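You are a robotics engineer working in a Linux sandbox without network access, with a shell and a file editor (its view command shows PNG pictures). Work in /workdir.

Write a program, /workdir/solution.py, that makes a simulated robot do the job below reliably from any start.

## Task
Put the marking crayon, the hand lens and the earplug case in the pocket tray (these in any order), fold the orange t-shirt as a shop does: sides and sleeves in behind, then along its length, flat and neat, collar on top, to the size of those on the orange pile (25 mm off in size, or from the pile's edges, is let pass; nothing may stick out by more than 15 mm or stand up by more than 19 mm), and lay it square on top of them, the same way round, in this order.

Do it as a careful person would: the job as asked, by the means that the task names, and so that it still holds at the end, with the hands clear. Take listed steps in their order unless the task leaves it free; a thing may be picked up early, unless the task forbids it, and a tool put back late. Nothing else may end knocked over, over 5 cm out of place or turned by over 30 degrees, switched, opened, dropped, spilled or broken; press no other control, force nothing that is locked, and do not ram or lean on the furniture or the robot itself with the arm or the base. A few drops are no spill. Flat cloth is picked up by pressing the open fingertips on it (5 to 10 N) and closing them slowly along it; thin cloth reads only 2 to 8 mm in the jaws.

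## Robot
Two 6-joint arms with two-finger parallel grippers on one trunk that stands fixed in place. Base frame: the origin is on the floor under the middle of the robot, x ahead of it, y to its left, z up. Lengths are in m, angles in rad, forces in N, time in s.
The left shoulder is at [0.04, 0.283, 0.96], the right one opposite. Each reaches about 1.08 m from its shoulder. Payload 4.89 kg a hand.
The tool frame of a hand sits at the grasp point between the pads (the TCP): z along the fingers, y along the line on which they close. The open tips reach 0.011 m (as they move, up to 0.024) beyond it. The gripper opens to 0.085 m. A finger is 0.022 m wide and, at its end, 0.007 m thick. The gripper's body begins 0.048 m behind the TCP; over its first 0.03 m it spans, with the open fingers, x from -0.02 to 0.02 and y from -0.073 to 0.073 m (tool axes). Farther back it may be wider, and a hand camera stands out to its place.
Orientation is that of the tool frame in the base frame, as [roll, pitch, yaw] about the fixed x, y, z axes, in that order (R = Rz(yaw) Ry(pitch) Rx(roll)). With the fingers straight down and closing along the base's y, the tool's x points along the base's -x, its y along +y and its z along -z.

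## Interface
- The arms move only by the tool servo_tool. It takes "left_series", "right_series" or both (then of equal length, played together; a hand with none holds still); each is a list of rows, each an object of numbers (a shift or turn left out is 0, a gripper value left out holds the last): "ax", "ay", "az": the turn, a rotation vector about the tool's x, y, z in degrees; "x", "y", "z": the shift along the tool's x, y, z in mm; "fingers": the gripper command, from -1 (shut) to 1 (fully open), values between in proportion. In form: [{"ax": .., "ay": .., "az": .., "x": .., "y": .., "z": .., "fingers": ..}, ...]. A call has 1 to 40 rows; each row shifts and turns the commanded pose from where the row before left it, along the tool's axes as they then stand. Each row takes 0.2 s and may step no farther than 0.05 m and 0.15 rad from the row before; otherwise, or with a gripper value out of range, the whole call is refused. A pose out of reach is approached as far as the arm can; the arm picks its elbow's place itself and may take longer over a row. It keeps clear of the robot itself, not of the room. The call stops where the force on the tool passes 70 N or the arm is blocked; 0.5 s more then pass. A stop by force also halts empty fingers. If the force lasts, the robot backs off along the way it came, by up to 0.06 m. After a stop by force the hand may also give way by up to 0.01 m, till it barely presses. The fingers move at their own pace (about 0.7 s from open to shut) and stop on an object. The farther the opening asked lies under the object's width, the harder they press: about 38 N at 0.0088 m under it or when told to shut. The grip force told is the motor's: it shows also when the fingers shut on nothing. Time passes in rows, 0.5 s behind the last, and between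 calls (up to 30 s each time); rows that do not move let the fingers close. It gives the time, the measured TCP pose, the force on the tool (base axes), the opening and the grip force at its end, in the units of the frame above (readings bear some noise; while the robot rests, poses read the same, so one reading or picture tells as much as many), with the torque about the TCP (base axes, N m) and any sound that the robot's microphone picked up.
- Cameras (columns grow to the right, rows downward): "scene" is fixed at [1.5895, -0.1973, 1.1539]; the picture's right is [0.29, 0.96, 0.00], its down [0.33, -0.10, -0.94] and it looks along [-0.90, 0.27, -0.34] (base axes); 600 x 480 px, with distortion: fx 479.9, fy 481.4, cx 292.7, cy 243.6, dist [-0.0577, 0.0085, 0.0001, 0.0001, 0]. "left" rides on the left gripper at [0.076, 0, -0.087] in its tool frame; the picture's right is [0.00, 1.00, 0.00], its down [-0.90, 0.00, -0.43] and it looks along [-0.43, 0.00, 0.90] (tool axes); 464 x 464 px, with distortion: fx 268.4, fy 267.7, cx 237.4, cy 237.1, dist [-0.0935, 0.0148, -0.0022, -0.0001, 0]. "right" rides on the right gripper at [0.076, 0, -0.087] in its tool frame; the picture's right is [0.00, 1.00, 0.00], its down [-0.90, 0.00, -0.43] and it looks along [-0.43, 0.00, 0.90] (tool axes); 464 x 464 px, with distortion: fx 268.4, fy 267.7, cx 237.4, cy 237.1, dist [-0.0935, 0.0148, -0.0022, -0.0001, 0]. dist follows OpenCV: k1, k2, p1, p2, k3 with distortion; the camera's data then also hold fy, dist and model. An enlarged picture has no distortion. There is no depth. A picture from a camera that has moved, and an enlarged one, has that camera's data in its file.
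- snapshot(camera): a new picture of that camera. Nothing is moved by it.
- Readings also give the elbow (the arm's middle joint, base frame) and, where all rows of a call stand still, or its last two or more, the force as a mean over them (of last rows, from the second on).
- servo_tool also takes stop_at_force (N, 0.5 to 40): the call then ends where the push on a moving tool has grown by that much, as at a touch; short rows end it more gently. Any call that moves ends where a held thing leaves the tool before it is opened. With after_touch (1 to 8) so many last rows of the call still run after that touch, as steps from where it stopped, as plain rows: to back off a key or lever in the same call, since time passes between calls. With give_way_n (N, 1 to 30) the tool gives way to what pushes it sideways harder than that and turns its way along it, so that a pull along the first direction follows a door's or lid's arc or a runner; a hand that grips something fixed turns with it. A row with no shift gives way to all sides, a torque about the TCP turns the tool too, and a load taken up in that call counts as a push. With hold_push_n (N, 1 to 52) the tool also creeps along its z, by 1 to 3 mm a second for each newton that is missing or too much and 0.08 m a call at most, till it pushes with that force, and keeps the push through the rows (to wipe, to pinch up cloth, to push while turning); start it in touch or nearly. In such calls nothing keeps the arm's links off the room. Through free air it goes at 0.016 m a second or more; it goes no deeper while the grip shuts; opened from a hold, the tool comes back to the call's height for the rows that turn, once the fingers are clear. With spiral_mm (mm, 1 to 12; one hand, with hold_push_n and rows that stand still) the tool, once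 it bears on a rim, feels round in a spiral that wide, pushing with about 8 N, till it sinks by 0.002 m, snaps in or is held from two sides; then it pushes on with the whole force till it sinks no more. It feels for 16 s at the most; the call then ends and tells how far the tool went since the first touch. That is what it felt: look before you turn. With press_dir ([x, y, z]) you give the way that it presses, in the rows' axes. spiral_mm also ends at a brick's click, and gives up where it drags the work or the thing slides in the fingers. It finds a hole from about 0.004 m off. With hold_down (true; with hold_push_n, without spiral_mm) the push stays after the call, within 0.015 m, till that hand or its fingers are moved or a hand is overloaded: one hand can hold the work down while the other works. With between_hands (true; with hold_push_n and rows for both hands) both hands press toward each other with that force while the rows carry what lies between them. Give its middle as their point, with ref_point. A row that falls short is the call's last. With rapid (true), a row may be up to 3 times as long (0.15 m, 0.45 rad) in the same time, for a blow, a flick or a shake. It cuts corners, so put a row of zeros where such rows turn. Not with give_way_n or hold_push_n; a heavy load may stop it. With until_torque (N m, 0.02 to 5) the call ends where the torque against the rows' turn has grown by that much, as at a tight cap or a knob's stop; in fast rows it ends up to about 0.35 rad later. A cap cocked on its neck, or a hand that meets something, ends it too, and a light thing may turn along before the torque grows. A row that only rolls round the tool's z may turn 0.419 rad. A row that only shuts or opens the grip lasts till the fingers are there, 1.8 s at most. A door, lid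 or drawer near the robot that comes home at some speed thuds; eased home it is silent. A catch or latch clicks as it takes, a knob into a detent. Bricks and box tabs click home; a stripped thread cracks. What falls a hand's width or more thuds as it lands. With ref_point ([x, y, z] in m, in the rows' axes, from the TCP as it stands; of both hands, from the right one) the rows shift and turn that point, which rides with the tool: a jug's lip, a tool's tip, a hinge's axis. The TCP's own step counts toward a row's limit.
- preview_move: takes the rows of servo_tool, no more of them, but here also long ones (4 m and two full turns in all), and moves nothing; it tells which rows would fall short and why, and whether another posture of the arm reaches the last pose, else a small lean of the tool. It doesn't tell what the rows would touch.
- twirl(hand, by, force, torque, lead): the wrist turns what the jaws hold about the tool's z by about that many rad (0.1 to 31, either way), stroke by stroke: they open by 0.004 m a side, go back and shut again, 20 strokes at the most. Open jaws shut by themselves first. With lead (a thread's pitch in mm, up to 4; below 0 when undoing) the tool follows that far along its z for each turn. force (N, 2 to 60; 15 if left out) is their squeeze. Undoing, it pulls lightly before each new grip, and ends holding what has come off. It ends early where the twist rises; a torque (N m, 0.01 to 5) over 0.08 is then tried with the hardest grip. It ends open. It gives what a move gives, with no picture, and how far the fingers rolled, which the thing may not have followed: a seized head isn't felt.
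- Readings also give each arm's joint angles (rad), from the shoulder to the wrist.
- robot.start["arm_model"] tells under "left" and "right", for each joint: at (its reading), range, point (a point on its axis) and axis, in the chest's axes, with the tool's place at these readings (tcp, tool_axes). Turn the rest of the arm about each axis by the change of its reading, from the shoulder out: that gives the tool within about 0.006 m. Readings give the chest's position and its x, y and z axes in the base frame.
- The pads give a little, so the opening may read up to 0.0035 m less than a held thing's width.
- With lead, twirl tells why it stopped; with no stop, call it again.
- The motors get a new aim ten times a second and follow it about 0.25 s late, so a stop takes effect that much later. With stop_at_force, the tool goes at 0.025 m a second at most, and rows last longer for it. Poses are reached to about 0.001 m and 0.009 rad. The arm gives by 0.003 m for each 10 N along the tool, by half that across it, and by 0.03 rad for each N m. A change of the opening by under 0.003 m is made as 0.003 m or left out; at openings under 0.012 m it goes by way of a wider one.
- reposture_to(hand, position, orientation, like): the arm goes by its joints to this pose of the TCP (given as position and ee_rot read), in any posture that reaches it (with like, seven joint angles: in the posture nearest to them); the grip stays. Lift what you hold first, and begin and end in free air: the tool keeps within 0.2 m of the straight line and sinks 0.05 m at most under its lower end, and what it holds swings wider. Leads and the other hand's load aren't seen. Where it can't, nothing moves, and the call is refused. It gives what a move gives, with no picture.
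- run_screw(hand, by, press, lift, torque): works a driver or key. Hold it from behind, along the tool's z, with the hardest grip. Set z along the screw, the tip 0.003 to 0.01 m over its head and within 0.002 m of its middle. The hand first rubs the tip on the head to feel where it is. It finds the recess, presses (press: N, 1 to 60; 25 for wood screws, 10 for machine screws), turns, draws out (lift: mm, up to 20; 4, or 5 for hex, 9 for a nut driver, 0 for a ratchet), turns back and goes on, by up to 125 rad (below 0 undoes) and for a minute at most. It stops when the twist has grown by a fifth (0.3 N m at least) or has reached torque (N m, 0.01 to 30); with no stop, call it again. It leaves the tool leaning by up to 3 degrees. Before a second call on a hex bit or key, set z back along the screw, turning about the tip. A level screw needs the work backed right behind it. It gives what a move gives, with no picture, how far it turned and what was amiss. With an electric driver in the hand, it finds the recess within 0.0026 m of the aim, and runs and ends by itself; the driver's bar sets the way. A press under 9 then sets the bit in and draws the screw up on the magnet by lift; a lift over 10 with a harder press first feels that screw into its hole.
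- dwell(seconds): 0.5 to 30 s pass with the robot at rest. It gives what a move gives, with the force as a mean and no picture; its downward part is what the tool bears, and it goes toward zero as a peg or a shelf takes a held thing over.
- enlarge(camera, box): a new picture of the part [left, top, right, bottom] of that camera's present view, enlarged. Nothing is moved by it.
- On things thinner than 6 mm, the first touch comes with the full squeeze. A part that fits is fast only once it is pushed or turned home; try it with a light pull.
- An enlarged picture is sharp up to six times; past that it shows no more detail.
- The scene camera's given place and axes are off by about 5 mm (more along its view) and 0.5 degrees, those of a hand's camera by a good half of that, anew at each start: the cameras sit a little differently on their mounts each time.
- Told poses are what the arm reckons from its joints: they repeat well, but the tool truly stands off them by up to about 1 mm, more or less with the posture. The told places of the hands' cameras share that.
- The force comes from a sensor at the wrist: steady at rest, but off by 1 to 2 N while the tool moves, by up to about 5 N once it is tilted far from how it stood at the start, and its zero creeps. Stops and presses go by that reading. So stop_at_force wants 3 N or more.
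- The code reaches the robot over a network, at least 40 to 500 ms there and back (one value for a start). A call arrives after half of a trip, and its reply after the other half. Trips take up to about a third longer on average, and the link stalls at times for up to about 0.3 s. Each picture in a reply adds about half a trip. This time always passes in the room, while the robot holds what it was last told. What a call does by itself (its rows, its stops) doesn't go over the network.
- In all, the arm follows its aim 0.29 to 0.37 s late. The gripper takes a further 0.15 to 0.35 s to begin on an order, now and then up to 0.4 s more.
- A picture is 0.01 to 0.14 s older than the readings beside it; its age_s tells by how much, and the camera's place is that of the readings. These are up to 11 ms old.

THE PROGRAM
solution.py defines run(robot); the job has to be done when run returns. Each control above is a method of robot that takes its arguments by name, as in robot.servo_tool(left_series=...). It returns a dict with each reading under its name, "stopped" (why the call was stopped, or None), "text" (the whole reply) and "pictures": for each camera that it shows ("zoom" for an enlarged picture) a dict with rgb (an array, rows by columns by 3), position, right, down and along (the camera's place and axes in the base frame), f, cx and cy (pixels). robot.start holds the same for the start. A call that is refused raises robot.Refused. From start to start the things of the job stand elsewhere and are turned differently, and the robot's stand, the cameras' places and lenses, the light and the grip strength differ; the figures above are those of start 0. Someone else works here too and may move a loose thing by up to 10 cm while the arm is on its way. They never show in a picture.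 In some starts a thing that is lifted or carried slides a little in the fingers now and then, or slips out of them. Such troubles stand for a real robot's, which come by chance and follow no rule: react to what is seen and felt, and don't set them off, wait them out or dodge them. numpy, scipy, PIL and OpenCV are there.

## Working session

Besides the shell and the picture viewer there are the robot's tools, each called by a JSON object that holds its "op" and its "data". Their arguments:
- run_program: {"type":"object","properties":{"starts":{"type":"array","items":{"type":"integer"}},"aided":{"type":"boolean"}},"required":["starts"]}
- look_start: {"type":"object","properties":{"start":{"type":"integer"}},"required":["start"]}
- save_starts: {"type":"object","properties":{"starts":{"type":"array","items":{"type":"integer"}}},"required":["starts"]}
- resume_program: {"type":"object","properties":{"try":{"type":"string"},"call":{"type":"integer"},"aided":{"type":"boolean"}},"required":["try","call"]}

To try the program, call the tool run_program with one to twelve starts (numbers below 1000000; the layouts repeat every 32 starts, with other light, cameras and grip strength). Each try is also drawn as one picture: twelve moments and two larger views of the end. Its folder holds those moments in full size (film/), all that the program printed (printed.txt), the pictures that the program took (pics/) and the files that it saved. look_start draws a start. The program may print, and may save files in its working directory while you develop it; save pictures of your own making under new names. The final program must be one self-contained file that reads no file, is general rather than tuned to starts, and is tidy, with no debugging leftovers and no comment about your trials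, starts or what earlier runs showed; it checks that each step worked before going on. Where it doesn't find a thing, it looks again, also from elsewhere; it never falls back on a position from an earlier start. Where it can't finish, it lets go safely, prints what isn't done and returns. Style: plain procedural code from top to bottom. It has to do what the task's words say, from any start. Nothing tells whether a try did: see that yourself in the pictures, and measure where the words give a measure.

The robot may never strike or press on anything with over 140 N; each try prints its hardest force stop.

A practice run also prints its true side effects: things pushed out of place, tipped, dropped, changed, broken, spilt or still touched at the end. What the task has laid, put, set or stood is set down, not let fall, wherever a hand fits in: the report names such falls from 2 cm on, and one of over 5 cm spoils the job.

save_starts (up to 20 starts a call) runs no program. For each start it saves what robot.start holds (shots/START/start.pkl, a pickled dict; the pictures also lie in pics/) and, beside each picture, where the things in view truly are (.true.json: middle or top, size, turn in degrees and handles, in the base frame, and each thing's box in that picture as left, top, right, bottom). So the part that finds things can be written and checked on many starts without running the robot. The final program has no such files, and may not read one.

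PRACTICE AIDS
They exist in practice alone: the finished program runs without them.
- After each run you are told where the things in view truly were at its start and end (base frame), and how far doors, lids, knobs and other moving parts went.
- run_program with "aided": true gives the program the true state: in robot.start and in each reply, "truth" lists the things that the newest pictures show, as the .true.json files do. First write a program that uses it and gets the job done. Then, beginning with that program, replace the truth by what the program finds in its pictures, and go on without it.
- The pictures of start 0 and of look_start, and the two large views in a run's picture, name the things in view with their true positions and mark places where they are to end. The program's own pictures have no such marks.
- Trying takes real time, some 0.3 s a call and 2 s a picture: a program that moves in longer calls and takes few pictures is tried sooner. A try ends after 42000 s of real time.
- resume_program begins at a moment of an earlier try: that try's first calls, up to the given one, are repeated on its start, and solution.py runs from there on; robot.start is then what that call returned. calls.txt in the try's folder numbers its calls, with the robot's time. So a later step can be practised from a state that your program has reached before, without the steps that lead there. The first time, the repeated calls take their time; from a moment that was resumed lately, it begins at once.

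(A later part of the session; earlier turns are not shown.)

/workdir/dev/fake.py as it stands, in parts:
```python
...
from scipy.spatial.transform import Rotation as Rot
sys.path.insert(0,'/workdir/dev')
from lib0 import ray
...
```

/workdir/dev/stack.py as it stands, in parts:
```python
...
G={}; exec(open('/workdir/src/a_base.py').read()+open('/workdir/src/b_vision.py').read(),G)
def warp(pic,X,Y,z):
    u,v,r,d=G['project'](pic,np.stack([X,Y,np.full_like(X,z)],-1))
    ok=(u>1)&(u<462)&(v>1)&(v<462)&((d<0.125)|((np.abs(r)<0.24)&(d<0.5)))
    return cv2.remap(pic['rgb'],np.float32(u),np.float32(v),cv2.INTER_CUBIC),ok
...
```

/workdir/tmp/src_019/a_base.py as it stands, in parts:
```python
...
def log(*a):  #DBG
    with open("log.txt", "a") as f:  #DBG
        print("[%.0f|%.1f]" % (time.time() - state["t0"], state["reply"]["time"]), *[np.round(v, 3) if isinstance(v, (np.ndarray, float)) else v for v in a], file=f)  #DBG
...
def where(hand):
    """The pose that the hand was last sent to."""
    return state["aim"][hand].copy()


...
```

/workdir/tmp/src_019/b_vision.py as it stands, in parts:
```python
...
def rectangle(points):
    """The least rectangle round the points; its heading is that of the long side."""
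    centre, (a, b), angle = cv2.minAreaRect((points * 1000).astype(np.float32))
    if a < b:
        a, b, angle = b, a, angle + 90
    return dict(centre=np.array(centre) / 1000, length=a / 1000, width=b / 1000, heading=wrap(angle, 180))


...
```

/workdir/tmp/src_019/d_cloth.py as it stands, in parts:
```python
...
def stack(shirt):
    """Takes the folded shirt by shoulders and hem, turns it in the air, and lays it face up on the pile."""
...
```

```bash
cd /workdir; for d in runs/019_start*; do echo "== $d"; grep -E "STEP|TROUBLE|FAIL|STOP|SHORT| stack |\] S[0-9]+ |\] E " $d/log.txt | sed -E 's/l \[.*g[0-9.]+\/-?[0-9]+ (\[\[)/\1/' | cut -c1-210; done; cat dev/stack.py | head -60; cat dev/sheet.py
```

```text
== runs/019_start1541
[315|170.1] STEP 0 area 0.1
[1051|203.3] STEP 1 area 0.275
[1838|237.7] STEP 2 area 0.265
[2649|269.1] STEP 3 area 0.181
[3573|299.5] STEP 4 area 0.103
[5280|355.4] S035 [[0.804, -0.321, 0.79], [0.767, -0.39, 0.792], [0.765, -0.308, 0.796], [0.717, -0.404, 0.787]] [0.736, -0.356, 0.8] 0.839
[5424|369.2] S029 [[0.802, -0.321, 0.783], [0.768, -0.39, 0.793], [0.766, -0.308, 0.796], [0.717, -0.404, 0.787]] [0.849, -0.354, 0.783] 0.818
[5560|384.6] E [[0.802, -0.321, 0.783], [0.768, -0.39, 0.793], [0.766, -0.308, 0.796], [0.717, -0.404, 0.787]] [0.849, -0.354, 0.783] 0.818
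[5560|384.6] stack 0.0 988 {'centre': array([ 0.68078918, -0.37057294]), 'length': 0.35922152709960936, 'width': 0.27844326782226564, 'heading': -4.6858978271484375}
[5571|388.9] S1 [[0.802, -0.321, 0.783], [0.768, -0.39, 0.793], [0.766, -0.308, 0.796], [0.717, -0.404, 0.787]] [0.849, -0.354, 0.783] 0.818
[5740|419.8] S2 [[0.932, -0.209, 0.783], [0.902, -0.28, 0.793], [0.896, -0.197, 0.796], [0.852, -0.296, 0.787]] [0.982, -0.24, 0.784] 0.818
[6210|453.6] S3 [[0.931, -0.209, 0.783], [0.902, -0.28, 0.793], [0.896, -0.197, 0.797], [0.852, -0.296, 0.787]] [0.982, -0.239, 0.784] 0.813
== runs/019_start1570
[304|162.2] STEP 0 area 0.097
[1219|200.9] STEP 1 area 0.298
[2097|239.3] STEP 2 area 0.27
[2808|268.7] STEP 3 area 0.181
[3730|297.2] STEP 4 area 0.1
[5335|352.9] S035 [[0.808, -0.319, 0.789], [0.788, -0.381, 0.79], [0.752, -0.298, 0.793], [0.742, -0.377, 0.786]] [0.857, -0.346, 0.781] 0.811
[5414|367.9] S029 [[0.808, -0.319, 0.789], [0.788, -0.381, 0.79], [0.752, -0.298, 0.793], [0.742, -0.377, 0.786]] [0.857, -0.346, 0.781] 0.811
[5529|382.8] E [[0.808, -0.319, 0.789], [0.788, -0.381, 0.79], [0.752, -0.298, 0.793], [0.742, -0.377, 0.786]] [0.857, -0.346, 0.781] 0.811
[5529|382.8] stack 0.0 827 {'centre': array([ 0.68109656, -0.35548309]), 'length': 0.3585205078125, 'width': 0.27868936157226565, 'heading': -1.8328323364257812}
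[5541|387.8] S1 [[0.808, -0.319, 0.789], [0.788, -0.381, 0.79], [0.752, -0.298, 0.793], [0.742, -0.377, 0.786]] [0.857, -0.346, 0.781] 0.811
[5734|420.8] S2 [[0.912, -0.463, 0.789], [0.894, -0.527, 0.79], [0.855, -0.444, 0.793], [0.848, -0.524, 0.786]] [0.962, -0.49, 0.781] 0.811
[6199|453.9] S3 [[0.912, -0.463, 0.789], [0.894, -0.527, 0.791], [0.855, -0.444, 0.793], [0.849, -0.524, 0.786]] [0.962, -0.49, 0.781] 0.808
== runs/019_start1616
[387|203.9] STEP 0 area 0.096
[1206|238.1] STEP 1 area 0.292
[1943|272.9] STEP 2 area 0.268
[2643|300.0] STEP 3 area 0.181
[3557|330.4] STEP 4 area 0.103
[5241|385.6] S035 [[0.805, -0.36, 0.804], [0.779, -0.413, 0.802], [0.772, -0.329, 0.794], [0.749, -0.412, 0.79]] [0.721, -0.376, 0.81] 0.831
[5486|398.7] S029 [[0.809, -0.363, 0.785], [0.785, -0.414, 0.8], [0.782, -0.332, 0.795], [0.75, -0.412, 0.792]] [0.864, -0.406, 0.799] 0.845
[5828|413.0] E [[0.813, -0.363, 0.785], [0.79, -0.415, 0.799], [0.803, -0.336, 0.796], [0.766, -0.413, 0.791]] [0.923, -0.411, 0.742] 0.847
[5828|413.0] stack 0.003 124 {'centre': array([ 0.68726849, -0.37828333]), 'length': 0.35601885986328125, 'width': 0.27811593627929687, 'heading': -7.883140563964844}
[5841|417.5] S1 [[0.813, -0.363, 0.785], [0.79, -0.415, 0.799], [0.803, -0.336, 0.796], [0.766, -0.413, 0.791]] [0.923, -0.411, 0.742] 0.847
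[5841|417.5] FAIL the shirt does not lie square and face up on the pile l [0.501 0.6   1.08 ] F[0.3, -0.1, 0.0] g85.2/0 | r [ 0.657 -0.31   1.079] F[0.4, -0.3, 0.3] g84.8/0
[6130|451.5] S2 [[0.979, -0.617, 0.785], [0.959, -0.671, 0.799], [0.968, -0.591, 0.797], [0.934, -0.67, 0.791]] [1.08, -0.657, 0.742] 0.847
[6557|481.5] S3 [[0.98, -0.617, 0.785], [0.96, -0.672, 0.794], [0.969, -0.59, 0.794], [0.934, -0.67, 0.792]] [1.08, -0.657, 0.742] 0.845
== runs/019_start1650
[338|188.5] STEP 0 area 0.095
[1446|228.9] STEP 1 area 0.27
[2361|265.2] STEP 2 area 0.265
[3345|293.2] STEP 3 area 0.183
[4506|324.9] STEP 4 area 0.102
[6083|378.7] S035 [[0.875, -0.305, 0.784], [0.811, -0.411, 0.789], [0.749, -0.347, 0.81], [0.801, -0.279, 0.788]] [0.89, -0.369, 0.781] 0.819
[6132|392.4] S029 [[0.875, -0.305, 0.784], [0.811, -0.411, 0.789], [0.749, -0.347, 0.81], [0.801, -0.279, 0.788]] [0.89, -0.369, 0.781] 0.819
[6239|406.7] E [[0.875, -0.305, 0.784], [0.811, -0.411, 0.789], [0.749, -0.347, 0.81], [0.801, -0.279, 0.788]] [0.89, -0.369, 0.781] 0.819
[6239|406.7] stack 0.0 836 {'centre': array([ 0.73510309, -0.36973392]), 'length': 0.3556208190917969, 'width': 0.27668942260742185, 'heading': 0.9469513893127441}
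[6248|409.9] S1 [[0.875, -0.305, 0.784], [0.811, -0.411, 0.789], [0.749, -0.347, 0.81], [0.801, -0.279, 0.788]] [0.89, -0.369, 0.781] 0.819
[6470|440.7] S2 [[1.0, -0.623, 0.784], [0.935, -0.729, 0.789], [0.873, -0.664, 0.81], [0.926, -0.596, 0.788]] [1.014, -0.686, 0.781] 0.819
[6778|471.9] S3 [[1.0, -0.623, 0.784], [0.935, -0.73, 0.789], [0.872, -0.665, 0.802], [0.926, -0.596, 0.788]] [1.014, -0.686, 0.781] 0.814
== runs/019_start1668
[321|175.9] STEP 0 area 0.095
[963|205.3] STEP 1 area 0.27
[1799|240.3] STEP 2 area 0.264
[2412|266.7] STEP 3 area 0.192
[3531|298.2] STEP 4 area 0.105
[5090|352.4] S035 [[0.87, -0.308, 0.798], [0.835, -0.421, 0.786], [0.811, -0.358, 0.793], [0.78, -0.308, 0.79]] [0.814, -0.359, 0.81] 0.855
[5289|367.6] S029 [[0.869, -0.307, 0.797], [0.835, -0.421, 0.786], [0.811, -0.358, 0.793], [0.78, -0.308, 0.79]] [0.893, -0.352, 0.781] 0.815
[5445|381.9] E [[0.869, -0.307, 0.797], [0.835, -0.421, 0.786], [0.811, -0.358, 0.793], [0.78, -0.308, 0.79]] [0.893, -0.352, 0.781] 0.815
[5445|381.9] stack 0.0 710 {'centre': array([ 0.73028003, -0.38670776]), 'length': 0.3537378540039062, 'width': 0.2777216796875, 'heading': 4.879273891448975}
[5454|385.0] S1 [[0.869, -0.307, 0.797], [0.835, -0.421, 0.786], [0.811, -0.358, 0.793], [0.78, -0.308, 0.79]] [0.893, -0.352, 0.781] 0.815
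[6178|476.1] S2 [[1.013, -0.612, 0.796], [0.986, -0.728, 0.787], [0.958, -0.667, 0.793], [0.924, -0.619, 0.79]] [1.04, -0.657, 0.781] 0.815
[6466|507.2] S3 [[1.013, -0.612, 0.796], [0.986, -0.728, 0.786], [0.958, -0.667, 0.793], [0.924, -0.619, 0.79]] [1.04, -0.657, 0.781] 0.812
== runs/019_start1703
[356|200.4] STEP 0 area 0.099
[1064|233.5] STEP 1 area 0.295
[1768|265.5] STEP 2 area 0.278
[2408|293.5] STEP 3 area 0.183
[3118|319.2] STEP 4 area 0.103
[4617|373.9] S035 [[0.792, -0.339, 0.788], [0.783, -0.408, 0.788], [0.744, -0.318, 0.793], [0.735, -0.393, 0.785]] [0.848, -0.346, 0.782] 0.819
[4653|387.1] S029 [[0.792, -0.339, 0.788], [0.783, -0.408, 0.788], [0.744, -0.318, 0.793], [0.735, -0.393, 0.785]] [0.848, -0.346, 0.782] 0.819
[4781|401.6] E [[0.792, -0.339, 0.788], [0.783, -0.408, 0.788], [0.744, -0.318, 0.793], [0.735, -0.393, 0.785]] [0.848, -0.346, 0.782] 0.819
[4781|401.6] stack 0.0 743 {'centre': array([ 0.68768909, -0.38084039]), 'length': 0.36356649780273437, 'width': 0.28209735107421874, 'heading': 2.2369792461395264}
[4794|406.4] S1 [[0.792, -0.339, 0.788], [0.783, -0.408, 0.788], [0.744, -0.318, 0.793], [0.735, -0.393, 0.785]] [0.848, -0.346, 0.782] 0.819
[5109|439.2] S2 [[0.93, -0.644, 0.788], [0.924, -0.714, 0.788], [0.881, -0.625, 0.793], [0.875, -0.701, 0.785]] [0.987, -0.649, 0.785] 0.819
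[5596|470.6] S3 [[0.931, -0.644, 0.788], [0.924, -0.714, 0.788], [0.882, -0.625, 0.793], [0.876, -0.701, 0.785]] [0.987, -0.649, 0.785] 0.812
== runs/019_start1731
[87|46.2] STOP stopped in row 7 (left hand): the held thing left the tool; the commanded pose is now the measured one l [ 0.636 -0.192  0.854] F[-0.9, -0.6, -1.1] g9.6/0 | r [ 0.5   -0.602  1.079] F[1.1, -0.2, 
[358|193.2] STEP 0 area 0.099
[1268|230.6] STEP 1 area 0.296
[2044|266.9] STEP 2 area 0.28
[2720|290.7] STEP 3 area 0.187
[3493|318.2] STEP 4 area 0.105
[5104|372.6] S035 [[0.799, -0.332, 0.789], [0.75, -0.494, 0.791], [0.772, -0.369, 0.799], [0.76, -0.44, 0.784]] [0.746, -0.399, 0.806] 0.835
[5234|385.4] S029 [[0.799, -0.331, 0.79], [0.75, -0.494, 0.791], [0.772, -0.369, 0.799], [0.76, -0.44, 0.784]] [0.856, -0.414, 0.79] 0.819
[5334|399.5] E [[0.799, -0.331, 0.79], [0.75, -0.494, 0.791], [0.772, -0.369, 0.799], [0.76, -0.44, 0.784]] [0.856, -0.414, 0.79] 0.819
[5334|399.5] stack 0.0 830 {'centre': array([ 0.68462195, -0.41540247]), 'length': 0.36155282592773436, 'width': 0.2822629699707031, 'heading': -6.340187072753906}
[5345|404.0] S1 [[0.799, -0.331, 0.79], [0.75, -0.494, 0.791], [0.772, -0.369, 0.799], [0.76, -0.44, 0.784]] [0.856, -0.414, 0.79] 0.819
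[5620|437.0] S2 [[0.93, -0.609, 0.79], [0.882, -0.773, 0.791], [0.903, -0.646, 0.799], [0.891, -0.719, 0.784]] [0.988, -0.691, 0.79] 0.819
[6126|468.1] S3 [[0.93, -0.609, 0.79], [0.881, -0.773, 0.791], [0.904, -0.646, 0.797], [0.891, -0.719, 0.784]] [0.988, -0.691, 0.79] 0.812
== runs/019_start1768
[353|191.3] STEP 0 area 0.097
[1236|226.7] STEP 1 area 0.293
[2047|263.1] STEP 2 area 0.272
[2770|292.1] STEP 3 area 0.188
[3664|319.9] STEP 4 area 0.104
[5139|377.6] S035 [[0.813, -0.3, 0.787], [0.797, -0.405, 0.785], [0.73, -0.303, 0.793], [0.748, -0.384, 0.784]] [0.863, -0.367, 0.781] 0.814
[5203|391.0] S029 [[0.813, -0.3, 0.787], [0.797, -0.405, 0.785], [0.73, -0.303, 0.793], [0.748, -0.384, 0.784]] [0.863, -0.367, 0.781] 0.814
[5346|405.7] E [[0.813, -0.3, 0.787], [0.797, -0.405, 0.785], [0.73, -0.303, 0.793], [0.748, -0.384, 0.784]] [0.863, -0.367, 0.781] 0.814
[5346|405.7] stack 0.0 807 {'centre': array([ 0.69039612, -0.36183762]), 'length': 0.359588134765625, 'width': 0.2791871032714844, 'heading': -1.6602859497070312}
[5359|410.8] S1 [[0.813, -0.3, 0.787], [0.797, -0.405, 0.785], [0.73, -0.303, 0.793], [0.748, -0.384, 0.784]] [0.863, -0.367, 0.781] 0.814
[5671|444.8] S2 [[0.952, -0.684, 0.787], [0.94, -0.789, 0.785], [0.869, -0.69, 0.793], [0.89, -0.77, 0.784]] [1.004, -0.749, 0.781] 0.814
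[6111|475.7] S3 [[0.952, -0.684, 0.787], [0.94, -0.789, 0.785], [0.87, -0.69, 0.793], [0.89, -0.77, 0.784]] [1.004, -0.749, 0.781] 0.809
== runs/019_start1820
[395|216.4] STEP 0 area 0.099
[1367|255.2] STEP 1 area 0.293
[2184|291.8] STEP 2 area 0.277
[2943|323.6] STEP 3 area 0.186
[3793|352.1] STEP 4 area 0.106
[5529|413.8] S035 [[0.857, -0.364, 0.784], [0.615, -0.28, 0.731], [0.766, -0.401, 0.78], [0.822, -0.334, 0.796]] [0.839, -0.403, 0.8] 0.843
[5654|428.4] S029 [[0.857, -0.364, 0.784], [0.615, -0.28, 0.731], [0.766, -0.401, 0.78], [0.822, -0.334, 0.796]] [0.911, -0.4, 0.781] 0.843
[5781|444.3] E [[0.857, -0.364, 0.784], [0.615, -0.28, 0.731], [0.766, -0.401, 0.78], [0.822, -0.334, 0.796]] [0.911, -0.4, 0.781] 0.844
[5781|444.3] stack 0.0 743 {'centre': array([ 0.7383739, -0.4265813]), 'length': 0.36318789672851565, 'width': 0.28267535400390625, 'heading': 3.7585556507110596}
[5794|449.6] S1 [[0.857, -0.364, 0.784], [0.615, -0.28, 0.731], [0.766, -0.401, 0.78], [0.822, -0.334, 0.796]] [0.911, -0.4, 0.781] 0.844
[6183|482.7] S2 [[0.974, -0.677, 0.784], [0.717, -0.588, 0.742], [0.886, -0.719, 0.78], [0.937, -0.648, 0.796]] [1.031, -0.71, 0.781] 0.843
[6618|517.4] S3 [[0.974, -0.677, 0.784], [0.717, -0.588, 0.742], [0.886, -0.719, 0.78], [0.937, -0.648, 0.796]] [1.031, -0.71, 0.781] 0.821
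== runs/019_start1841
[456|243.4] STEP 0 area 0.098
[1430|278.9] STEP 1 area 0.282
[2088|309.8] STEP 2 area 0.272
[2621|334.9] STEP 3 area 0.193
[3539|363.1] STEP 4 area 0.112
[5210|418.5] S035 [[0.853, -0.29, 0.822], [0.839, -0.428, 0.789], [0.804, -0.33, 0.793], [0.827, -0.3, 0.792]] [0.776, -0.377, 0.801] 0.838
[5432|433.2] S029 [[0.882, -0.296, 0.789], [0.842, -0.429, 0.793], [0.841, -0.329, 0.796], [0.857, -0.289, 0.792]] [0.942, -0.368, 0.772] 0.829
[5774|447.8] E [[0.882, -0.296, 0.789], [0.846, -0.43, 0.793], [0.85, -0.33, 0.798], [0.859, -0.29, 0.792]] [0.94, -0.364, 0.751] 0.848
[5774|447.8] stack 0.003 195 {'centre': array([ 0.73658154, -0.38992279]), 'length': 0.3607417907714844, 'width': 0.28122659301757813, 'heading': 2.7927021980285645}
[5785|452.4] S1 [[0.882, -0.296, 0.789], [0.846, -0.43, 0.793], [0.85, -0.33, 0.798], [0.859, -0.29, 0.792]] [0.94, -0.364, 0.751] 0.848
[5785|452.4] FAIL the shirt does not lie square and face up on the pile l [0.5  0.6  1.08] F[-0.3, 0.1, 0.0] g85.2/0 | r [ 0.707 -0.322  1.079] F[0.5, 0.6, 0.2] g85.2/0
[6114|493.7] S2 [[1.042, -0.574, 0.789], [1.013, -0.709, 0.793], [1.012, -0.61, 0.798], [1.018, -0.569, 0.792]] [1.103, -0.637, 0.751] 0.848
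[6547|525.0] S3 [[1.042, -0.574, 0.789], [1.013, -0.709, 0.792], [1.012, -0.609, 0.797], [1.018, -0.569, 0.791]] [1.103, -0.637, 0.75] 0.84
== runs/019_start1856
[291|161.5] STEP 0 area 0.097
[1104|197.9] STEP 1 area 0.287
[1866|234.0] STEP 2 area 0.273
[2577|263.9] STEP 3 area 0.187
[3534|295.2] STEP 4 area 0.106
[5668|350.8] S035 [[0.809, -0.314, 0.788], [0.796, -0.403, 0.79], [0.776, -0.312, 0.793], [0.742, -0.393, 0.791]] [0.832, -0.342, 0.81] 0.831
[5771|366.3] S029 [[0.808, -0.314, 0.787], [0.796, -0.403, 0.79], [0.776, -0.312, 0.793], [0.742, -0.393, 0.791]] [0.846, -0.347, 0.781] 0.819
[5907|382.6] E [[0.808, -0.314, 0.787], [0.796, -0.403, 0.79], [0.776, -0.312, 0.793], [0.742, -0.393, 0.791]] [0.846, -0.347, 0.781] 0.819
[5907|382.6] stack 0.0 904 {'centre': array([ 0.70348236, -0.3772662 ]), 'length': 0.3592439880371094, 'width': 0.27982583618164064, 'heading': 7.045768737792969}
[5920|386.9] S1 [[0.808, -0.314, 0.787], [0.796, -0.403, 0.79], [0.776, -0.312, 0.793], [0.742, -0.393, 0.791]] [0.846, -0.347, 0.781] 0.819
[6189|421.7] S2 [[0.939, -0.473, 0.787], [0.932, -0.563, 0.79], [0.907, -0.473, 0.793], [0.877, -0.555, 0.791]] [0.978, -0.504, 0.781] 0.819
[6565|455.3] S3 [[0.939, -0.473, 0.787], [0.932, -0.564, 0.789], [0.908, -0.473, 0.793], [0.876, -0.556, 0.791]] [0.978, -0.504, 0.781] 0.814
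== runs/019_start1902
[252|136.0] STEP 0 area 0.097
[1326|180.4] STEP 1 area 0.269
[2192|220.1] STEP 2 area 0.268
[3115|253.8] STEP 3 area 0.179
[4217|288.0] STEP 4 area 0.102
[5871|353.6] S035 [[0.831, -0.281, 0.797], [0.733, -0.416, 0.8], [0.794, -0.299, 0.797], [0.742, -0.364, 0.784]] [0.84, -0.302, 0.804] 0.839
[6026|370.4] S029 [[0.831, -0.281, 0.797], [0.733, -0.416, 0.8], [0.793, -0.299, 0.798], [0.742, -0.364, 0.784]] [0.838, -0.305, 0.781] 0.815
[6195|388.5] E [[0.832, -0.281, 0.797], [0.741, -0.414, 0.802], [0.797, -0.297, 0.795], [0.743, -0.365, 0.784]] [0.844, -0.304, 0.781] 0.824
[6195|388.5] stack 0.0 773 {'centre': array([ 0.6823092 , -0.34841354]), 'length': 0.36041644287109376, 'width': 0.2788865966796875, 'heading': -0.40634918212890625}
[6209|393.9] S1 [[0.832, -0.281, 0.797], [0.741, -0.414, 0.802], [0.797, -0.297, 0.795], [0.743, -0.365, 0.784]] [0.844, -0.304, 0.781] 0.824
[6392|429.3] S2 [[1.039, -0.393, 0.797], [0.944, -0.523, 0.802], [1.004, -0.407, 0.795], [0.948, -0.473, 0.784]] [1.051, -0.416, 0.781] 0.823
[6717|465.0] S3 [[1.039, -0.393, 0.797], [0.943, -0.524, 0.799], [1.004, -0.407, 0.794], [0.95, -0.473, 0.784]] [1.051, -0.416, 0.781] 0.812
"""python3 dev/stack.py RUN out.png starts tag : ortho + stereo height map of the stack, pile outline drawn"""
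import sys,glob,pickle,re,cv2,numpy as np
G={}; exec(open('/workdir/src/a_base.py').read()+open('/workdir/src/b_vision.py').read(),G)
def warp(pic,X,Y,z):
    u,v,r,d=G['project'](pic,np.stack([X,Y,np.full_like(X,z)],-1))
    ok=(u>1)&(u<462)&(v>1)&(v<462)&((d<0.125)|((np.abs(r)<0.24)&(d<0.5)))
    return cv2.remap(pic['rgb'],np.float32(u),np.float32(v),cv2.INTER_CUBIC),ok
def height(p,q,X,Y,zs):
    C=[]
    for z in zs:
        (a,oa),(b,ob)=warp(p,X,Y,z),warp(q,X,Y,z)
        a,b=[np.log(i.astype(np.float32).sum(2)+10) for i in (a,b)]
        a,b=[cv2.GaussianBlur(i,(0,0),.8)-cv2.GaussianBlur(i,(0,0),4) for i in (a,b)]
        f=lambda i:cv2.GaussianBlur(i,(0,0),5)
        c=f(a*b)/np.sqrt(f(a*a)*f(b*b)+1e-10)
        C.append(cv2.GaussianBlur(c,(0,0),3)*(oa&ob))
    C=np.array(C); return np.array(zs)[C.argmax(0)],C.max(0)
if __name__=='__main__':
    run,out,starts,tag=sys.argv[1:5]; cells=[]
    for s in starts.split(','):
        d=f'/workdir/runs/{run}_start{s}'; L=open(d+'/log.txt').read()
        l=[l for l in L.splitlines() if '] stack ' in l][0]
        m=re.search(r"\[\s*([-\d.]+)\s*,\s*([-\d.]+)\s*\]\), 'length': ([\d.]+), 'width': ([\d.]+), 'heading': ([-\d.]+)",l)
        cx,cy,ln,w,h=map(float,m.groups()); res=.001
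        A,B=np.meshgrid(np.arange(-.225,.225,res),np.arange(-.185,.185,res),indexing='ij')
        P=np.array([cx,cy])+G['turned'](np.stack([A,B],-1),h); X,Y=P[...,0],P[...,1]
        fs=sorted(glob.glob(f'{d}/p*_{tag}_right.pkl'))
        if len(fs)<2: continue
        p,q=[pickle.load(open(f,'rb'))[0] for f in fs[:2]]
        Z,C=height(p,q,X,Y,np.arange(.77,.845,.002))
        (a,_),(b,_)=warp(p,X,Y,.795),warp(q,X,Y,.795); im=np.where((B<0)[...,None],a,b)[...,::-1].copy()
        hm=cv2.applyColorMap(np.uint8(np.clip((Z-.779)/.05,0,1)*255),cv2.COLORMAP_JET); hm[C<.35]=0
        for i in (im,hm):
            cv2.rectangle(i,(int(185-w*500),int(225-ln*500)),(int(185+w*500),int(225+ln*500)),(255,255,255),1)
        ins=(np.abs(A)<.15)&(np.abs(B)<.12)&(C>.4)
        cv2.putText(im,f'{s} {tag}',(3,14),0,.5,(0,0,0),2); cv2.putText(hm,'med %.0f p90 %.0f'%tuple((np.percentile(Z[ins],[50,90])-.779)*1000),(3,14),0,.5,(255,255,255),1)
        cells.append(np.vstack([im,hm]))
    cv2.imwrite(out,np.hstack(cells))
"""python3 dev/sheet.py RUN out.png tag1,tag2,... [starts] [H] [cols]: rows=starts, cols=tags (png = ortho, else scene pkl)"""
import sys,glob,pickle,cv2,numpy as np,os
run,out,tags=sys.argv[1:4]; tags=tags.split(',')
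ds=sorted(glob.glob(f'/workdir/runs/{run}_start*'),key=lambda d:int(d.split('start')[-1]))
if len(sys.argv)>4 and sys.argv[4]!='all': ds=[f'/workdir/runs/{run}_start{s}' for s in sys.argv[4].split(',')]
H=int(sys.argv[5]) if len(sys.argv)>5 else 200
cols=int(sys.argv[6]) if len(sys.argv)>6 else len(tags)
W=int(H*1.4); cells=[]
for d in ds:
    yt=0.38
    try:
        import re
        l=[l for l in open(d+'/log.txt') if ' places ' in l][0]
        yt=float(re.findall(r'array\(\[\s*([-\d.]+)\s*,\s*([-\d.]+)',l)[0][1])
    except Exception: pass
    for t in tags:
        im=np.zeros((H,W,3),np.uint8)
        if os.path.exists(f'{d}/{t}.png'):
            a=cv2.imread(f'{d}/{t}.png')
            if a.shape[:2]==(380,950):
                yc=0.0
                if t[0] in 'EF':
                    m=cv2.inRange(cv2.cvtColor(a,cv2.COLOR_BGR2HSV),(2,110,40),(17,255,255))>0
                    if m.any(): yc=np.median(np.nonzero(m)[1])*0.002-1.0
                c=int(np.clip((yc+1.0)/0.002,217,950-217))
                a=a[25:335,c-217:c+217]
            im=cv2.resize(a,(W,H),interpolation=cv2.INTER_AREA if H<310 else cv2.INTER_CUBIC)
        else:
            fs=sorted(glob.glob(f'{d}/p*_{t}_scene.pkl'))
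            if fs:
                pic=pickle.load(open(fs[-1],'rb'))[0]
                q=np.array([0.72,0.0,0.88])-pic['position']; z=q@pic['along']
                u,v=pic['cx']+pic['f']*(q@pic['right'])/z,pic['cy']+pic['f']*(q@pic['down'])/z
                big=any(k in t for k in ('hang','lift','over'))
                hh=min(235,int(pic['f']*(0.36 if big else 0.27)/z))
                if big: v-=hh*0.3
                a=cv2.getRectSubPix(np.ascontiguousarray(pic['rgb'][:,:,::-1]),(int(hh*2.8),2*hh),(float(u),float(v)))
                im=cv2.resize(a,(W,H),interpolation=cv2.INTER_AREA if H<2*hh else cv2.INTER_CUBIC)
        cv2.putText(im,d.split('start')[-1]+' '+t,(3,13),0,0.45,(0,0,0),3); cv2.putText(im,d.split('start')[-1]+' '+t,(3,13),0,0.45,(0,255,255),1)
        cells.append(im)
while len(cells)%cols: cells.append(cells[0]*0)
cv2.imwrite(out,np.vstack([np.hstack(cells[i:i+cols]) for i in range(0,len(cells),cols)]))
```

```bash
cd /workdir; cat dev/raw.py; cat > dev/ends.py <<'EOF'
"""python3 dev/ends.py RUN out.png starts tags [cols] : ortho crops (pile frame as measured for 'stack') of right-hand pictures with these tags"""
import sys,glob,pickle,re,cv2,numpy as np
sys.path.insert(0,'/workdir/dev')
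from stack import G,warp
run,out,starts,tags=sys.argv[1:5]; cells=[]; tags=tags.split(','); cols=int(sys.argv[5]) if len(sys.argv)>5 else len(tags)
if starts=='all': starts=','.join(sorted((d.split('start')[-1] for d in glob.glob(f'/workdir/runs/{run}_start*')),key=int))
for s in starts.split(','):
    d=f'/workdir/runs/{run}_start{s}'; L=open(d+'/log.txt').read()
    l=[l for l in L.splitlines() if '] stack ' in l]
    for tag in tags:
        im=np.zeros((300,247,3),np.uint8)
        fs=sorted(glob.glob(f'{d}/p*_{tag}_right.pkl'))
        if l and fs:
            ll=l[0] if tag not in('S2','S3') else [x for x in L.splitlines() if '] pile {' in x][-1]
            m=re.search(r"\[\s*([-\d.]+)\s*,\s*([-\d.]+)\s*\]\), 'length': ([\d.]+), 'width': ([\d.]+), 'heading': ([-\d.]+)",ll)
            cx,cy,ln,w,h=map(float,m.groups()); res=.0015
            A,B=np.meshgrid(np.arange(300)*res-.225,np.arange(247)*res-.185,indexing='ij')
            P=np.array([cx,cy])+G['turned'](np.stack([A,B],-1),h); X,Y=P[...,0],P[...,1]
            ps=[pickle.load(open(f,'rb'))[0] for f in fs[:2]]
            a,b=warp(ps[0],X,Y,.79)[0],warp(ps[-1],X,Y,.79)[0]; im=np.where((B<0)[...,None],a,b)[...,::-1].copy()
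            cv2.rectangle(im,(int((.185-w/2)/res),int((.225-ln/2)/res)),(int((.185+w/2)/res),int((.225+ln/2)/res)),(255,255,255),1)
        cv2.putText(im,f'{s} {tag}',(3,12),0,.45,(0,0,0),2); cells.append(im)
while len(cells)%cols: cells.append(cells[0]*0)
cv2.imwrite(out,np.vstack([np.hstack(cells[i:i+cols]) for i in range(0,len(cells),cols)]))
EOF
python3 dev/ends.py 019 tmp/a.png 1541,1570,1616,1650,1668,1703 S035,S029,S1 6; python3 dev/ends.py 019 tmp/b.png 1731,1768,1820,1841,1856,1902 S035,S029,S1 6
```

```text
"""python3 dev/raw.py out.png cols H pkl... : montage of saved pictures (scene ones cropped round the point given by env C=x,y)"""
import sys,pickle,cv2,numpy as np,os
out,cols,H=sys.argv[1],int(sys.argv[2]),int(sys.argv[3]); cells=[]
for f in sys.argv[4:]:
    pic=pickle.load(open(f,'rb'))[0]; a=np.ascontiguousarray(pic['rgb'][:,:,::-1])
    if pic['camera']=='scene':
        q=np.array([float(v) for v in os.environ.get('C','0.75,-0.37').split(',')]+[0.8])-pic['position']; z=q@pic['along']
        u,v=pic['cx']+pic['f']*(q@pic['right'])/z,pic['cy']+pic['f']*(q@pic['down'])/z; h=int(pic['f']*.22/z)
        a=cv2.getRectSubPix(a,(2*h,2*h),(float(u),float(v)))
    a=cv2.resize(a,(H,H),interpolation=cv2.INTER_CUBIC); t=f.split('start')[-1][:-4]
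    cv2.putText(a,t,(3,14),0,.5,(0,0,0),3); cv2.putText(a,t,(3,14),0,.5,(0,255,255),1); cells.append(a)
while len(cells)%cols: cells.append(cells[0]*0)
cv2.imwrite(out,np.vstack([np.hstack(cells[i:i+cols]) for i in range(0,len(cells),cols)]))
```

View /workdir/tmp/a.png

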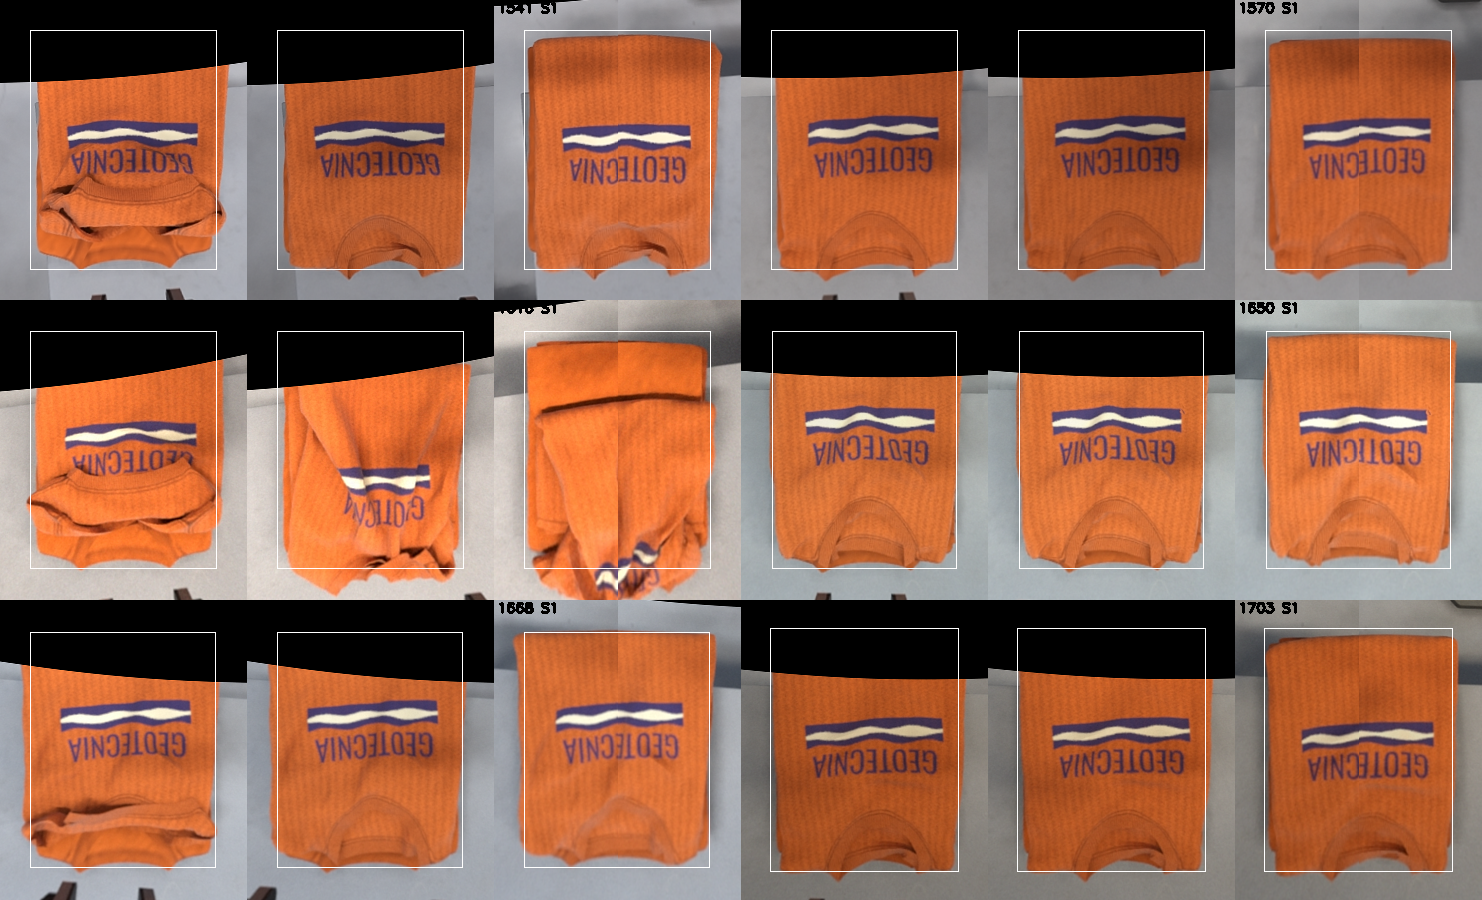

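View /workdir/tmp/b.png

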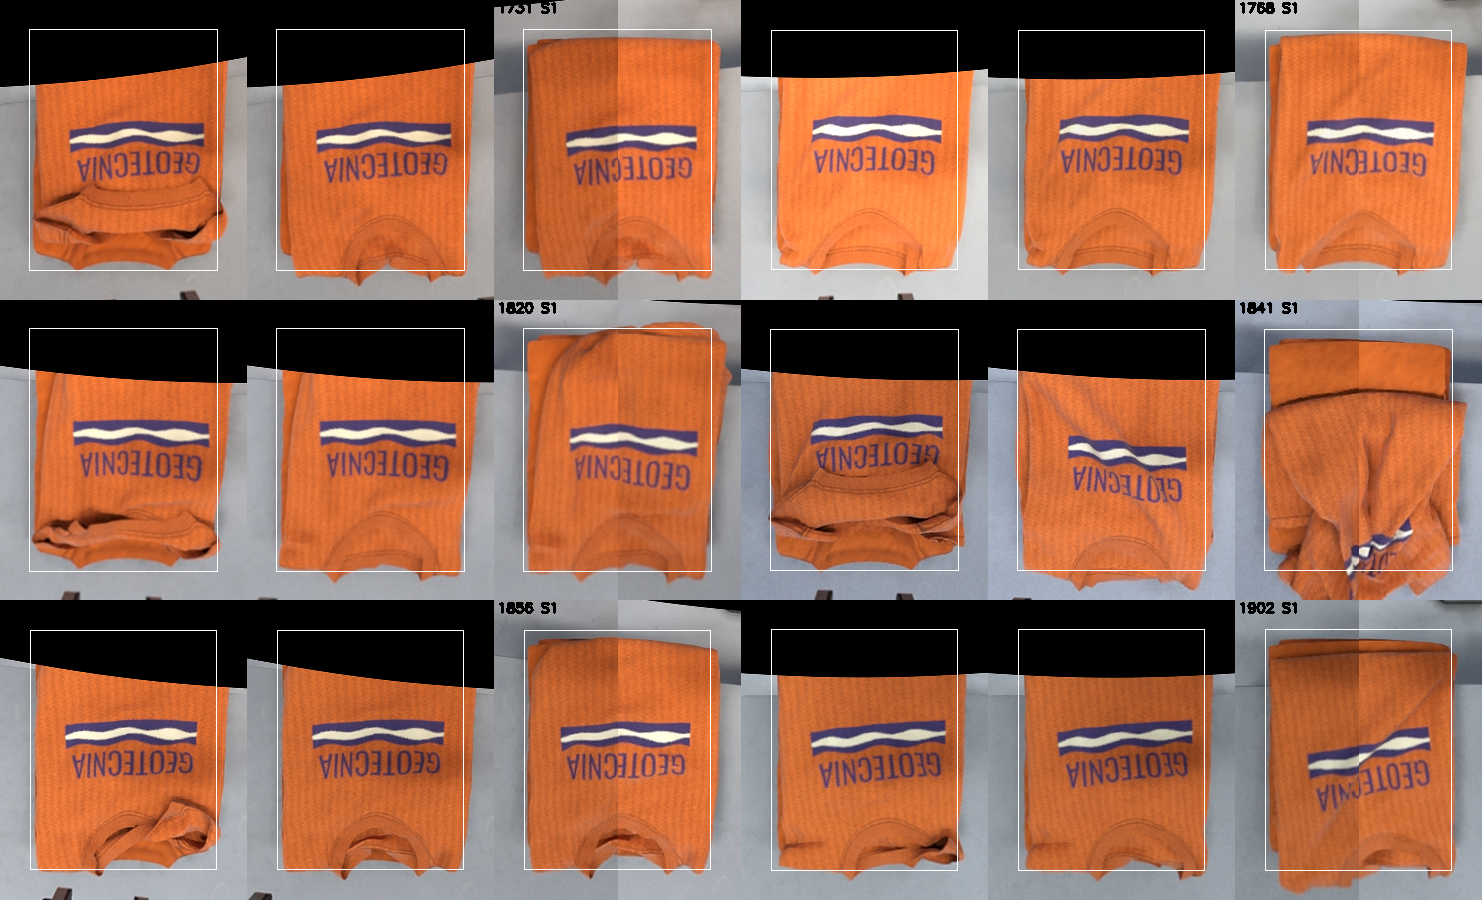

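```bash
cd /workdir; ls runs/019_start1841 | grep -v pkl; grep -n "" runs/019_start1841/calls.txt | sed -n '228,246p' | cut -c1-260; for d in runs/015_start* runs/019_start*; do echo "$d $(grep '] hang' $d/log.txt | tail -1 | cut -d' ' -f2-) | $(grep '] Elaid' $d/log.txt | tail -1 | cut -d' ' -f3- | sed -E 's/F\[[^]]*\]//g' | cut -c1-230)"; done
```

```text
A.png
B.png
C.png
D.png
E.png
H.png
P.png
calls.txt
film
film.png
log.txt
pics
printed.txt
solution.py
228:228 382.8 s snapshot
229:229 383.1 s snapshot
230:230 385.4 s servo_tool
231:231 386.8 s servo_tool
232:232 388.3 s servo_tool
233:233 389.9 s servo_tool
234:234 393.2 s servo_tool
235:235 394.3 s servo_tool
236:236 397.5 s servo_tool
237:237 397.6 s snapshot
238:238 402.6 s servo_tool
239:239 402.7 s snapshot
240:240 407.4 s servo_tool
241:241 407.5 s snapshot
242:242 410.9 s servo_tool
243:243 413.0 s servo_tool
244:244 416.7 s servo_tool
245:245 418.5 s servo_tool
246:246 418.6 s snapshot
runs/015_start1154 hang 0.256 0.387 0.131 | l [ 0.77  -0.247  0.825]  g9.3/22 | r [ 0.763 -0.48   0.822]  g8.7/24 [[0.787, -0.332, 0.808], [0.767, -0.398, 0.789], [0.757, -0.315, 0.791], [0.731, -0.397, 0.787]] [0.72, -0.35, 0.808] 0.826
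runs/015_start1187 hang 0.252 0.383 0.131 | l [ 0.772 -0.287  0.827]  g8.7/38 | r [ 0.746 -0.515  0.824]  g8.7/43 [[0.773, -0.349, 0.833], [0.77, -0.451, 0.818], [0.754, -0.352, 0.789], [0.719, -0.423, 0.788]] [0.719, -0.39, 0.805] 0.834
runs/015_start1220 hang 0.263 0.38 0.118 | l [ 0.808 -0.262  0.825]  g7.5/37 | r [ 0.838 -0.495  0.821]  g8.1/38 [[0.822, -0.323, 0.839], [0.838, -0.422, 0.797], [0.786, -0.335, 0.794], [0.801, -0.312, 0.786]] [0.795, -0.36, 0.808] 0.841
runs/015_start1253  | 
runs/015_start1287 hang 0.254 0.387 0.133 | l [ 0.746 -0.25   0.824]  g7.7/33 | r [ 0.776 -0.487  0.822]  g9.6/33 [[0.771, -0.309, 0.807], [0.785, -0.444, 0.83], [0.717, -0.307, 0.793], [0.745, -0.408, 0.784]] [0.717, -0.363, 0.808] 0.83
runs/015_start1321 hang 0.254 0.394 0.14 | l [ 0.77  -0.259  0.824]  g7.6/35 | r [ 0.736 -0.502  0.822]  g10.7/33 [[0.764, -0.328, 0.84], [0.745, -0.46, 0.794], [0.76, -0.35, 0.804], [0.716, -0.415, 0.785]] [0.708, -0.36, 0.804] 0.842
runs/015_start1354 hang 0.257 0.397 0.14 | l [ 0.767 -0.24   0.826]  g9.6/21 | r [ 0.771 -0.476  0.823]  g10.0/23 [[0.771, -0.329, 0.827], [0.78, -0.393, 0.797], [0.77, -0.303, 0.795], [0.765, -0.415, 0.786]] [0.724, -0.338, 0.807] 0.833
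runs/015_start1387 hang 0.262 0.374 0.112 | l [ 0.778 -0.25   0.825]  g8.4/26 | r [ 0.774 -0.485  0.823]  g7.7/31 [[0.779, -0.33, 0.826], [0.784, -0.415, 0.803], [0.748, -0.329, 0.79], [0.725, -0.377, 0.784]] [0.751, -0.365, 0.801] 0.831
runs/015_start1420 hang 0.257 0.396 0.139 | l [ 0.755 -0.246  0.825]  g4.7/40 | r [ 0.775 -0.481  0.822]  g9.0/40 [[0.763, -0.285, 0.797], [0.756, -0.445, 0.788], [0.752, -0.326, 0.795], [0.739, -0.381, 0.784]] [0.72, -0.336, 0.806] 0.826
runs/015_start1458 hang 0.251 0.383 0.132 | l [ 0.805 -0.24   0.826]  g7.3/40 | r [ 0.807 -0.481  0.822]  g10.9/40 [[0.797, -0.327, 0.823], [0.816, -0.408, 0.813], [0.806, -0.332, 0.799], [0.809, -0.275, 0.793]] [0.766, -0.346, 0.806] 0.839
runs/015_start1488  | 
runs/015_start1532 hang 0.257 0.387 0.129 | l [ 0.804 -0.296  0.825]  g6.8/22 | r [ 0.828 -0.547  0.821]  g9.9/24 [[0.827, -0.366, 0.834], [0.841, -0.478, 0.798], [0.789, -0.409, 0.793], [0.799, -0.338, 0.787]] [0.777, -0.412, 0.809] 0.836
runs/019_start1541 hang 0.249 0.389 0.14 | l [ 0.761 -0.25   0.825]  g9.7/33 | r [ 0.745 -0.482  0.823]  g8.8/35 [[0.769, -0.318, 0.826], [0.763, -0.392, 0.799], [0.76, -0.307, 0.796], [0.717, -0.404, 0.786]] [0.704, -0.348, 0.813] 0.831
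runs/019_start1570 hang 0.26 0.382 0.122 | l [ 0.77  -0.234  0.827]  g8.4/35 | r [ 0.764 -0.463  0.823]  g9.6/33 [[0.784, -0.317, 0.819], [0.776, -0.382, 0.8], [0.75, -0.297, 0.79], [0.742, -0.377, 0.785]] [0.738, -0.346, 0.803] 0.837
runs/019_start1616 hang 0.246 0.386 0.14 | l [ 0.774 -0.261  0.827]  g7.2/34 | r [ 0.742 -0.495  0.822]  g8.8/36 [[0.77, -0.353, 0.831], [0.761, -0.413, 0.813], [0.765, -0.327, 0.798], [0.749, -0.412, 0.788]] [0.703, -0.367, 0.805] 0.832
runs/019_start1650 hang 0.263 0.371 0.108 | l [ 0.823 -0.238  0.825]  g9.2/29 | r [ 0.831 -0.478  0.821]  g8.4/35 [[0.831, -0.301, 0.833], [0.81, -0.411, 0.786], [0.75, -0.345, 0.81], [0.802, -0.279, 0.785]] [0.805, -0.354, 0.807] 0.835
runs/019_start1668 hang 0.255 0.381 0.125 | l [ 0.798 -0.246  0.826]  g6.8/35 | r [ 0.821 -0.49   0.822]  g7.5/38 [[0.791, -0.304, 0.839], [0.83, -0.426, 0.8], [0.807, -0.358, 0.796], [0.778, -0.308, 0.786]] [0.778, -0.358, 0.808] 0.846
runs/019_start1703 hang 0.266 0.392 0.125 | l [ 0.77  -0.252  0.827]  g6.8/25 | r [ 0.779 -0.481  0.822]  g8.4/27 [[0.791, -0.338, 0.792], [0.78, -0.408, 0.793], [0.742, -0.318, 0.792], [0.734, -0.393, 0.785]] [0.738, -0.354, 0.804] 0.83
runs/019_start1731 hang 0.262 0.4 0.138 | l [ 0.773 -0.296  0.826]  g9.2/30 | r [ 0.753 -0.529  0.823]  g9.6/32 [[0.773, -0.327, 0.81], [0.749, -0.495, 0.787], [0.765, -0.366, 0.797], [0.76, -0.44, 0.786]] [0.721, -0.389, 0.81] 0.829
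runs/019_start1768 hang 0.262 0.378 0.116 | l [ 0.783 -0.233  0.826]  g8.4/35 | r [ 0.776 -0.472  0.822]  g8.4/41 [[0.794, -0.293, 0.818], [0.795, -0.408, 0.796], [0.728, -0.302, 0.793], [0.747, -0.384, 0.784]] [0.753, -0.362, 0.806] 0.833
runs/019_start1820 hang 0.271 0.391 0.12 | l [ 0.817 -0.29   0.824]  g7.6/27 | r [ 0.836 -0.528  0.822]  g6.8/22 [[0.843, -0.367, 0.815], [0.613, -0.277, 0.732], [0.766, -0.402, 0.78], [0.819, -0.334, 0.79]] [0.803, -0.405, 0.805] 0.841
runs/019_start1841 hang 0.25 0.39 0.14 | l [ 0.8   -0.247  0.827]  g7.2/33 | r [ 0.814 -0.502  0.823]  g9.6/41 [[0.785, -0.287, 0.819], [0.821, -0.431, 0.807], [0.8, -0.33, 0.795], [0.811, -0.299, 0.808]] [0.751, -0.368, 0.806] 0.844
runs/019_start1856 hang 0.258 0.389 0.132 | l [ 0.765 -0.237  0.827]  g7.9/25 | r [ 0.796 -0.477  0.822]  g9.2/24 [[0.787, -0.314, 0.814], [0.793, -0.404, 0.793], [0.772, -0.312, 0.794], [0.742, -0.393, 0.79]] [0.736, -0.358, 0.808] 0.833
runs/019_start1902 hang 0.254 0.38 0.126 | l [ 0.763 -0.22   0.825]  g7.9/22 | r [ 0.762 -0.456  0.823]  g9.9/19 [[0.768, -0.267, 0.846], [0.732, -0.417, 0.795], [0.763, -0.3, 0.813], [0.741, -0.365, 0.783]] [0.724, -0.306, 0.811] 0.849
```

```bash
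cd /workdir; python3 dev/ends.py 015 tmp/a.png all S1 6; head -1 runs/015_start*/log.txt | grep -v '^$' | paste - - | cut -c1-170
```

```text
==> runs/015_start1154/log.txt <==	[0|0.0] 0 {'cap': 4200, 'dh': 0.015, 'dwipe': 0.055, 'cwipe': 0.02, 'crise': 0.012, 'drag': 0.0, 'pat': 0.005, 'rows': (0.05, 0.0, -0.0
==> runs/015_start1187/log.txt <==	[0|0.0] 1 {'cap': 4200, 'dh': 0.021, 'dwipe': 0.055, 'cwipe': 0.02, 'crise': 0.012, 'drag': 0.0, 'pat': 0.005, 'rows': (0.05, 0.0, -0.0
==> runs/015_start1220/log.txt <==	[0|0.0] 2 {'cap': 4200, 'dh': 0.015, 'dwipe': 0.055, 'cwipe': 0.04, 'crise': 0.0, 'drag': 0.0, 'pat': 0.005, 'rows': (0.05, 0.0, -0.05,
==> runs/015_start1253/log.txt <==	[0|0.0] 3 {'cap': 4200, 'dh': 0.021, 'dwipe': 0.055, 'cwipe': 0.04, 'crise': 0.0, 'drag': 0.025, 'pat': 0.005, 'rows': (0.05, 0.0, -0.0
==> runs/015_start1287/log.txt <==	[0|0.0] 4 {'cap': 4200, 'dh': 0.015, 'dwipe': 0.055, 'cwipe': 0.02, 'crise': 0.012, 'drag': 0.025, 'pat': 0.01, 'rows': (0.05, 0.0, -0.
==> runs/015_start1321/log.txt <==	[0|0.0] 5 {'cap': 4200, 'dh': 0.021, 'dwipe': 0.055, 'cwipe': 0.02, 'crise': 0.012, 'drag': 0.025, 'pat': 0.01, 'rows': (0.05, 0.0, -0.
==> runs/015_start1354/log.txt <==	[0|0.0] 6 {'cap': 4200, 'dh': 0.015, 'dwipe': 0.055, 'cwipe': 0.04, 'crise': 0.0, 'drag': 0.0, 'pat': 0.01, 'rows': (0.05, 0.0, -0.05, 
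==> runs/015_start1387/log.txt <==	[0|0.0] 7 {'cap': 4200, 'dh': 0.021, 'dwipe': 0.055, 'cwipe': 0.04, 'crise': 0.0, 'drag': 0.0, 'pat': 0.01, 'rows': (0.05, 0.0, -0.05, 
==> runs/015_start1420/log.txt <==	[0|0.0] 8 {'cap': 4200, 'dh': 0.015, 'dwipe': 0.055, 'cwipe': 0.02, 'crise': 0.012, 'drag': 0.0, 'pat': 0.005, 'rows': (0.11, 0.07, 0.0
==> runs/015_start1458/log.txt <==	[0|0.0] 9 {'cap': 4200, 'dh': 0.021, 'dwipe': 0.055, 'cwipe': 0.02, 'crise': 0.012, 'drag': 0.025, 'pat': 0.005, 'rows': (0.11, 0.07, 0
==> runs/015_start1488/log.txt <==	[0|0.0] 10 {'cap': 4200, 'dh': 0.015, 'dwipe': 0.055, 'cwipe': 0.04, 'crise': 0.0, 'drag': 0.025, 'pat': 0.005, 'rows': (0.11, 0.07, 0.
==> runs/015_start1532/log.txt <==	[0|0.0] 11 {'cap': 4200, 'dh': 0.021, 'dwipe': 0.055, 'cwipe': 0.04, 'crise': 0.0, 'drag': 0.025, 'pat': 0.005, 'rows': (0.11, 0.07, 0.
```

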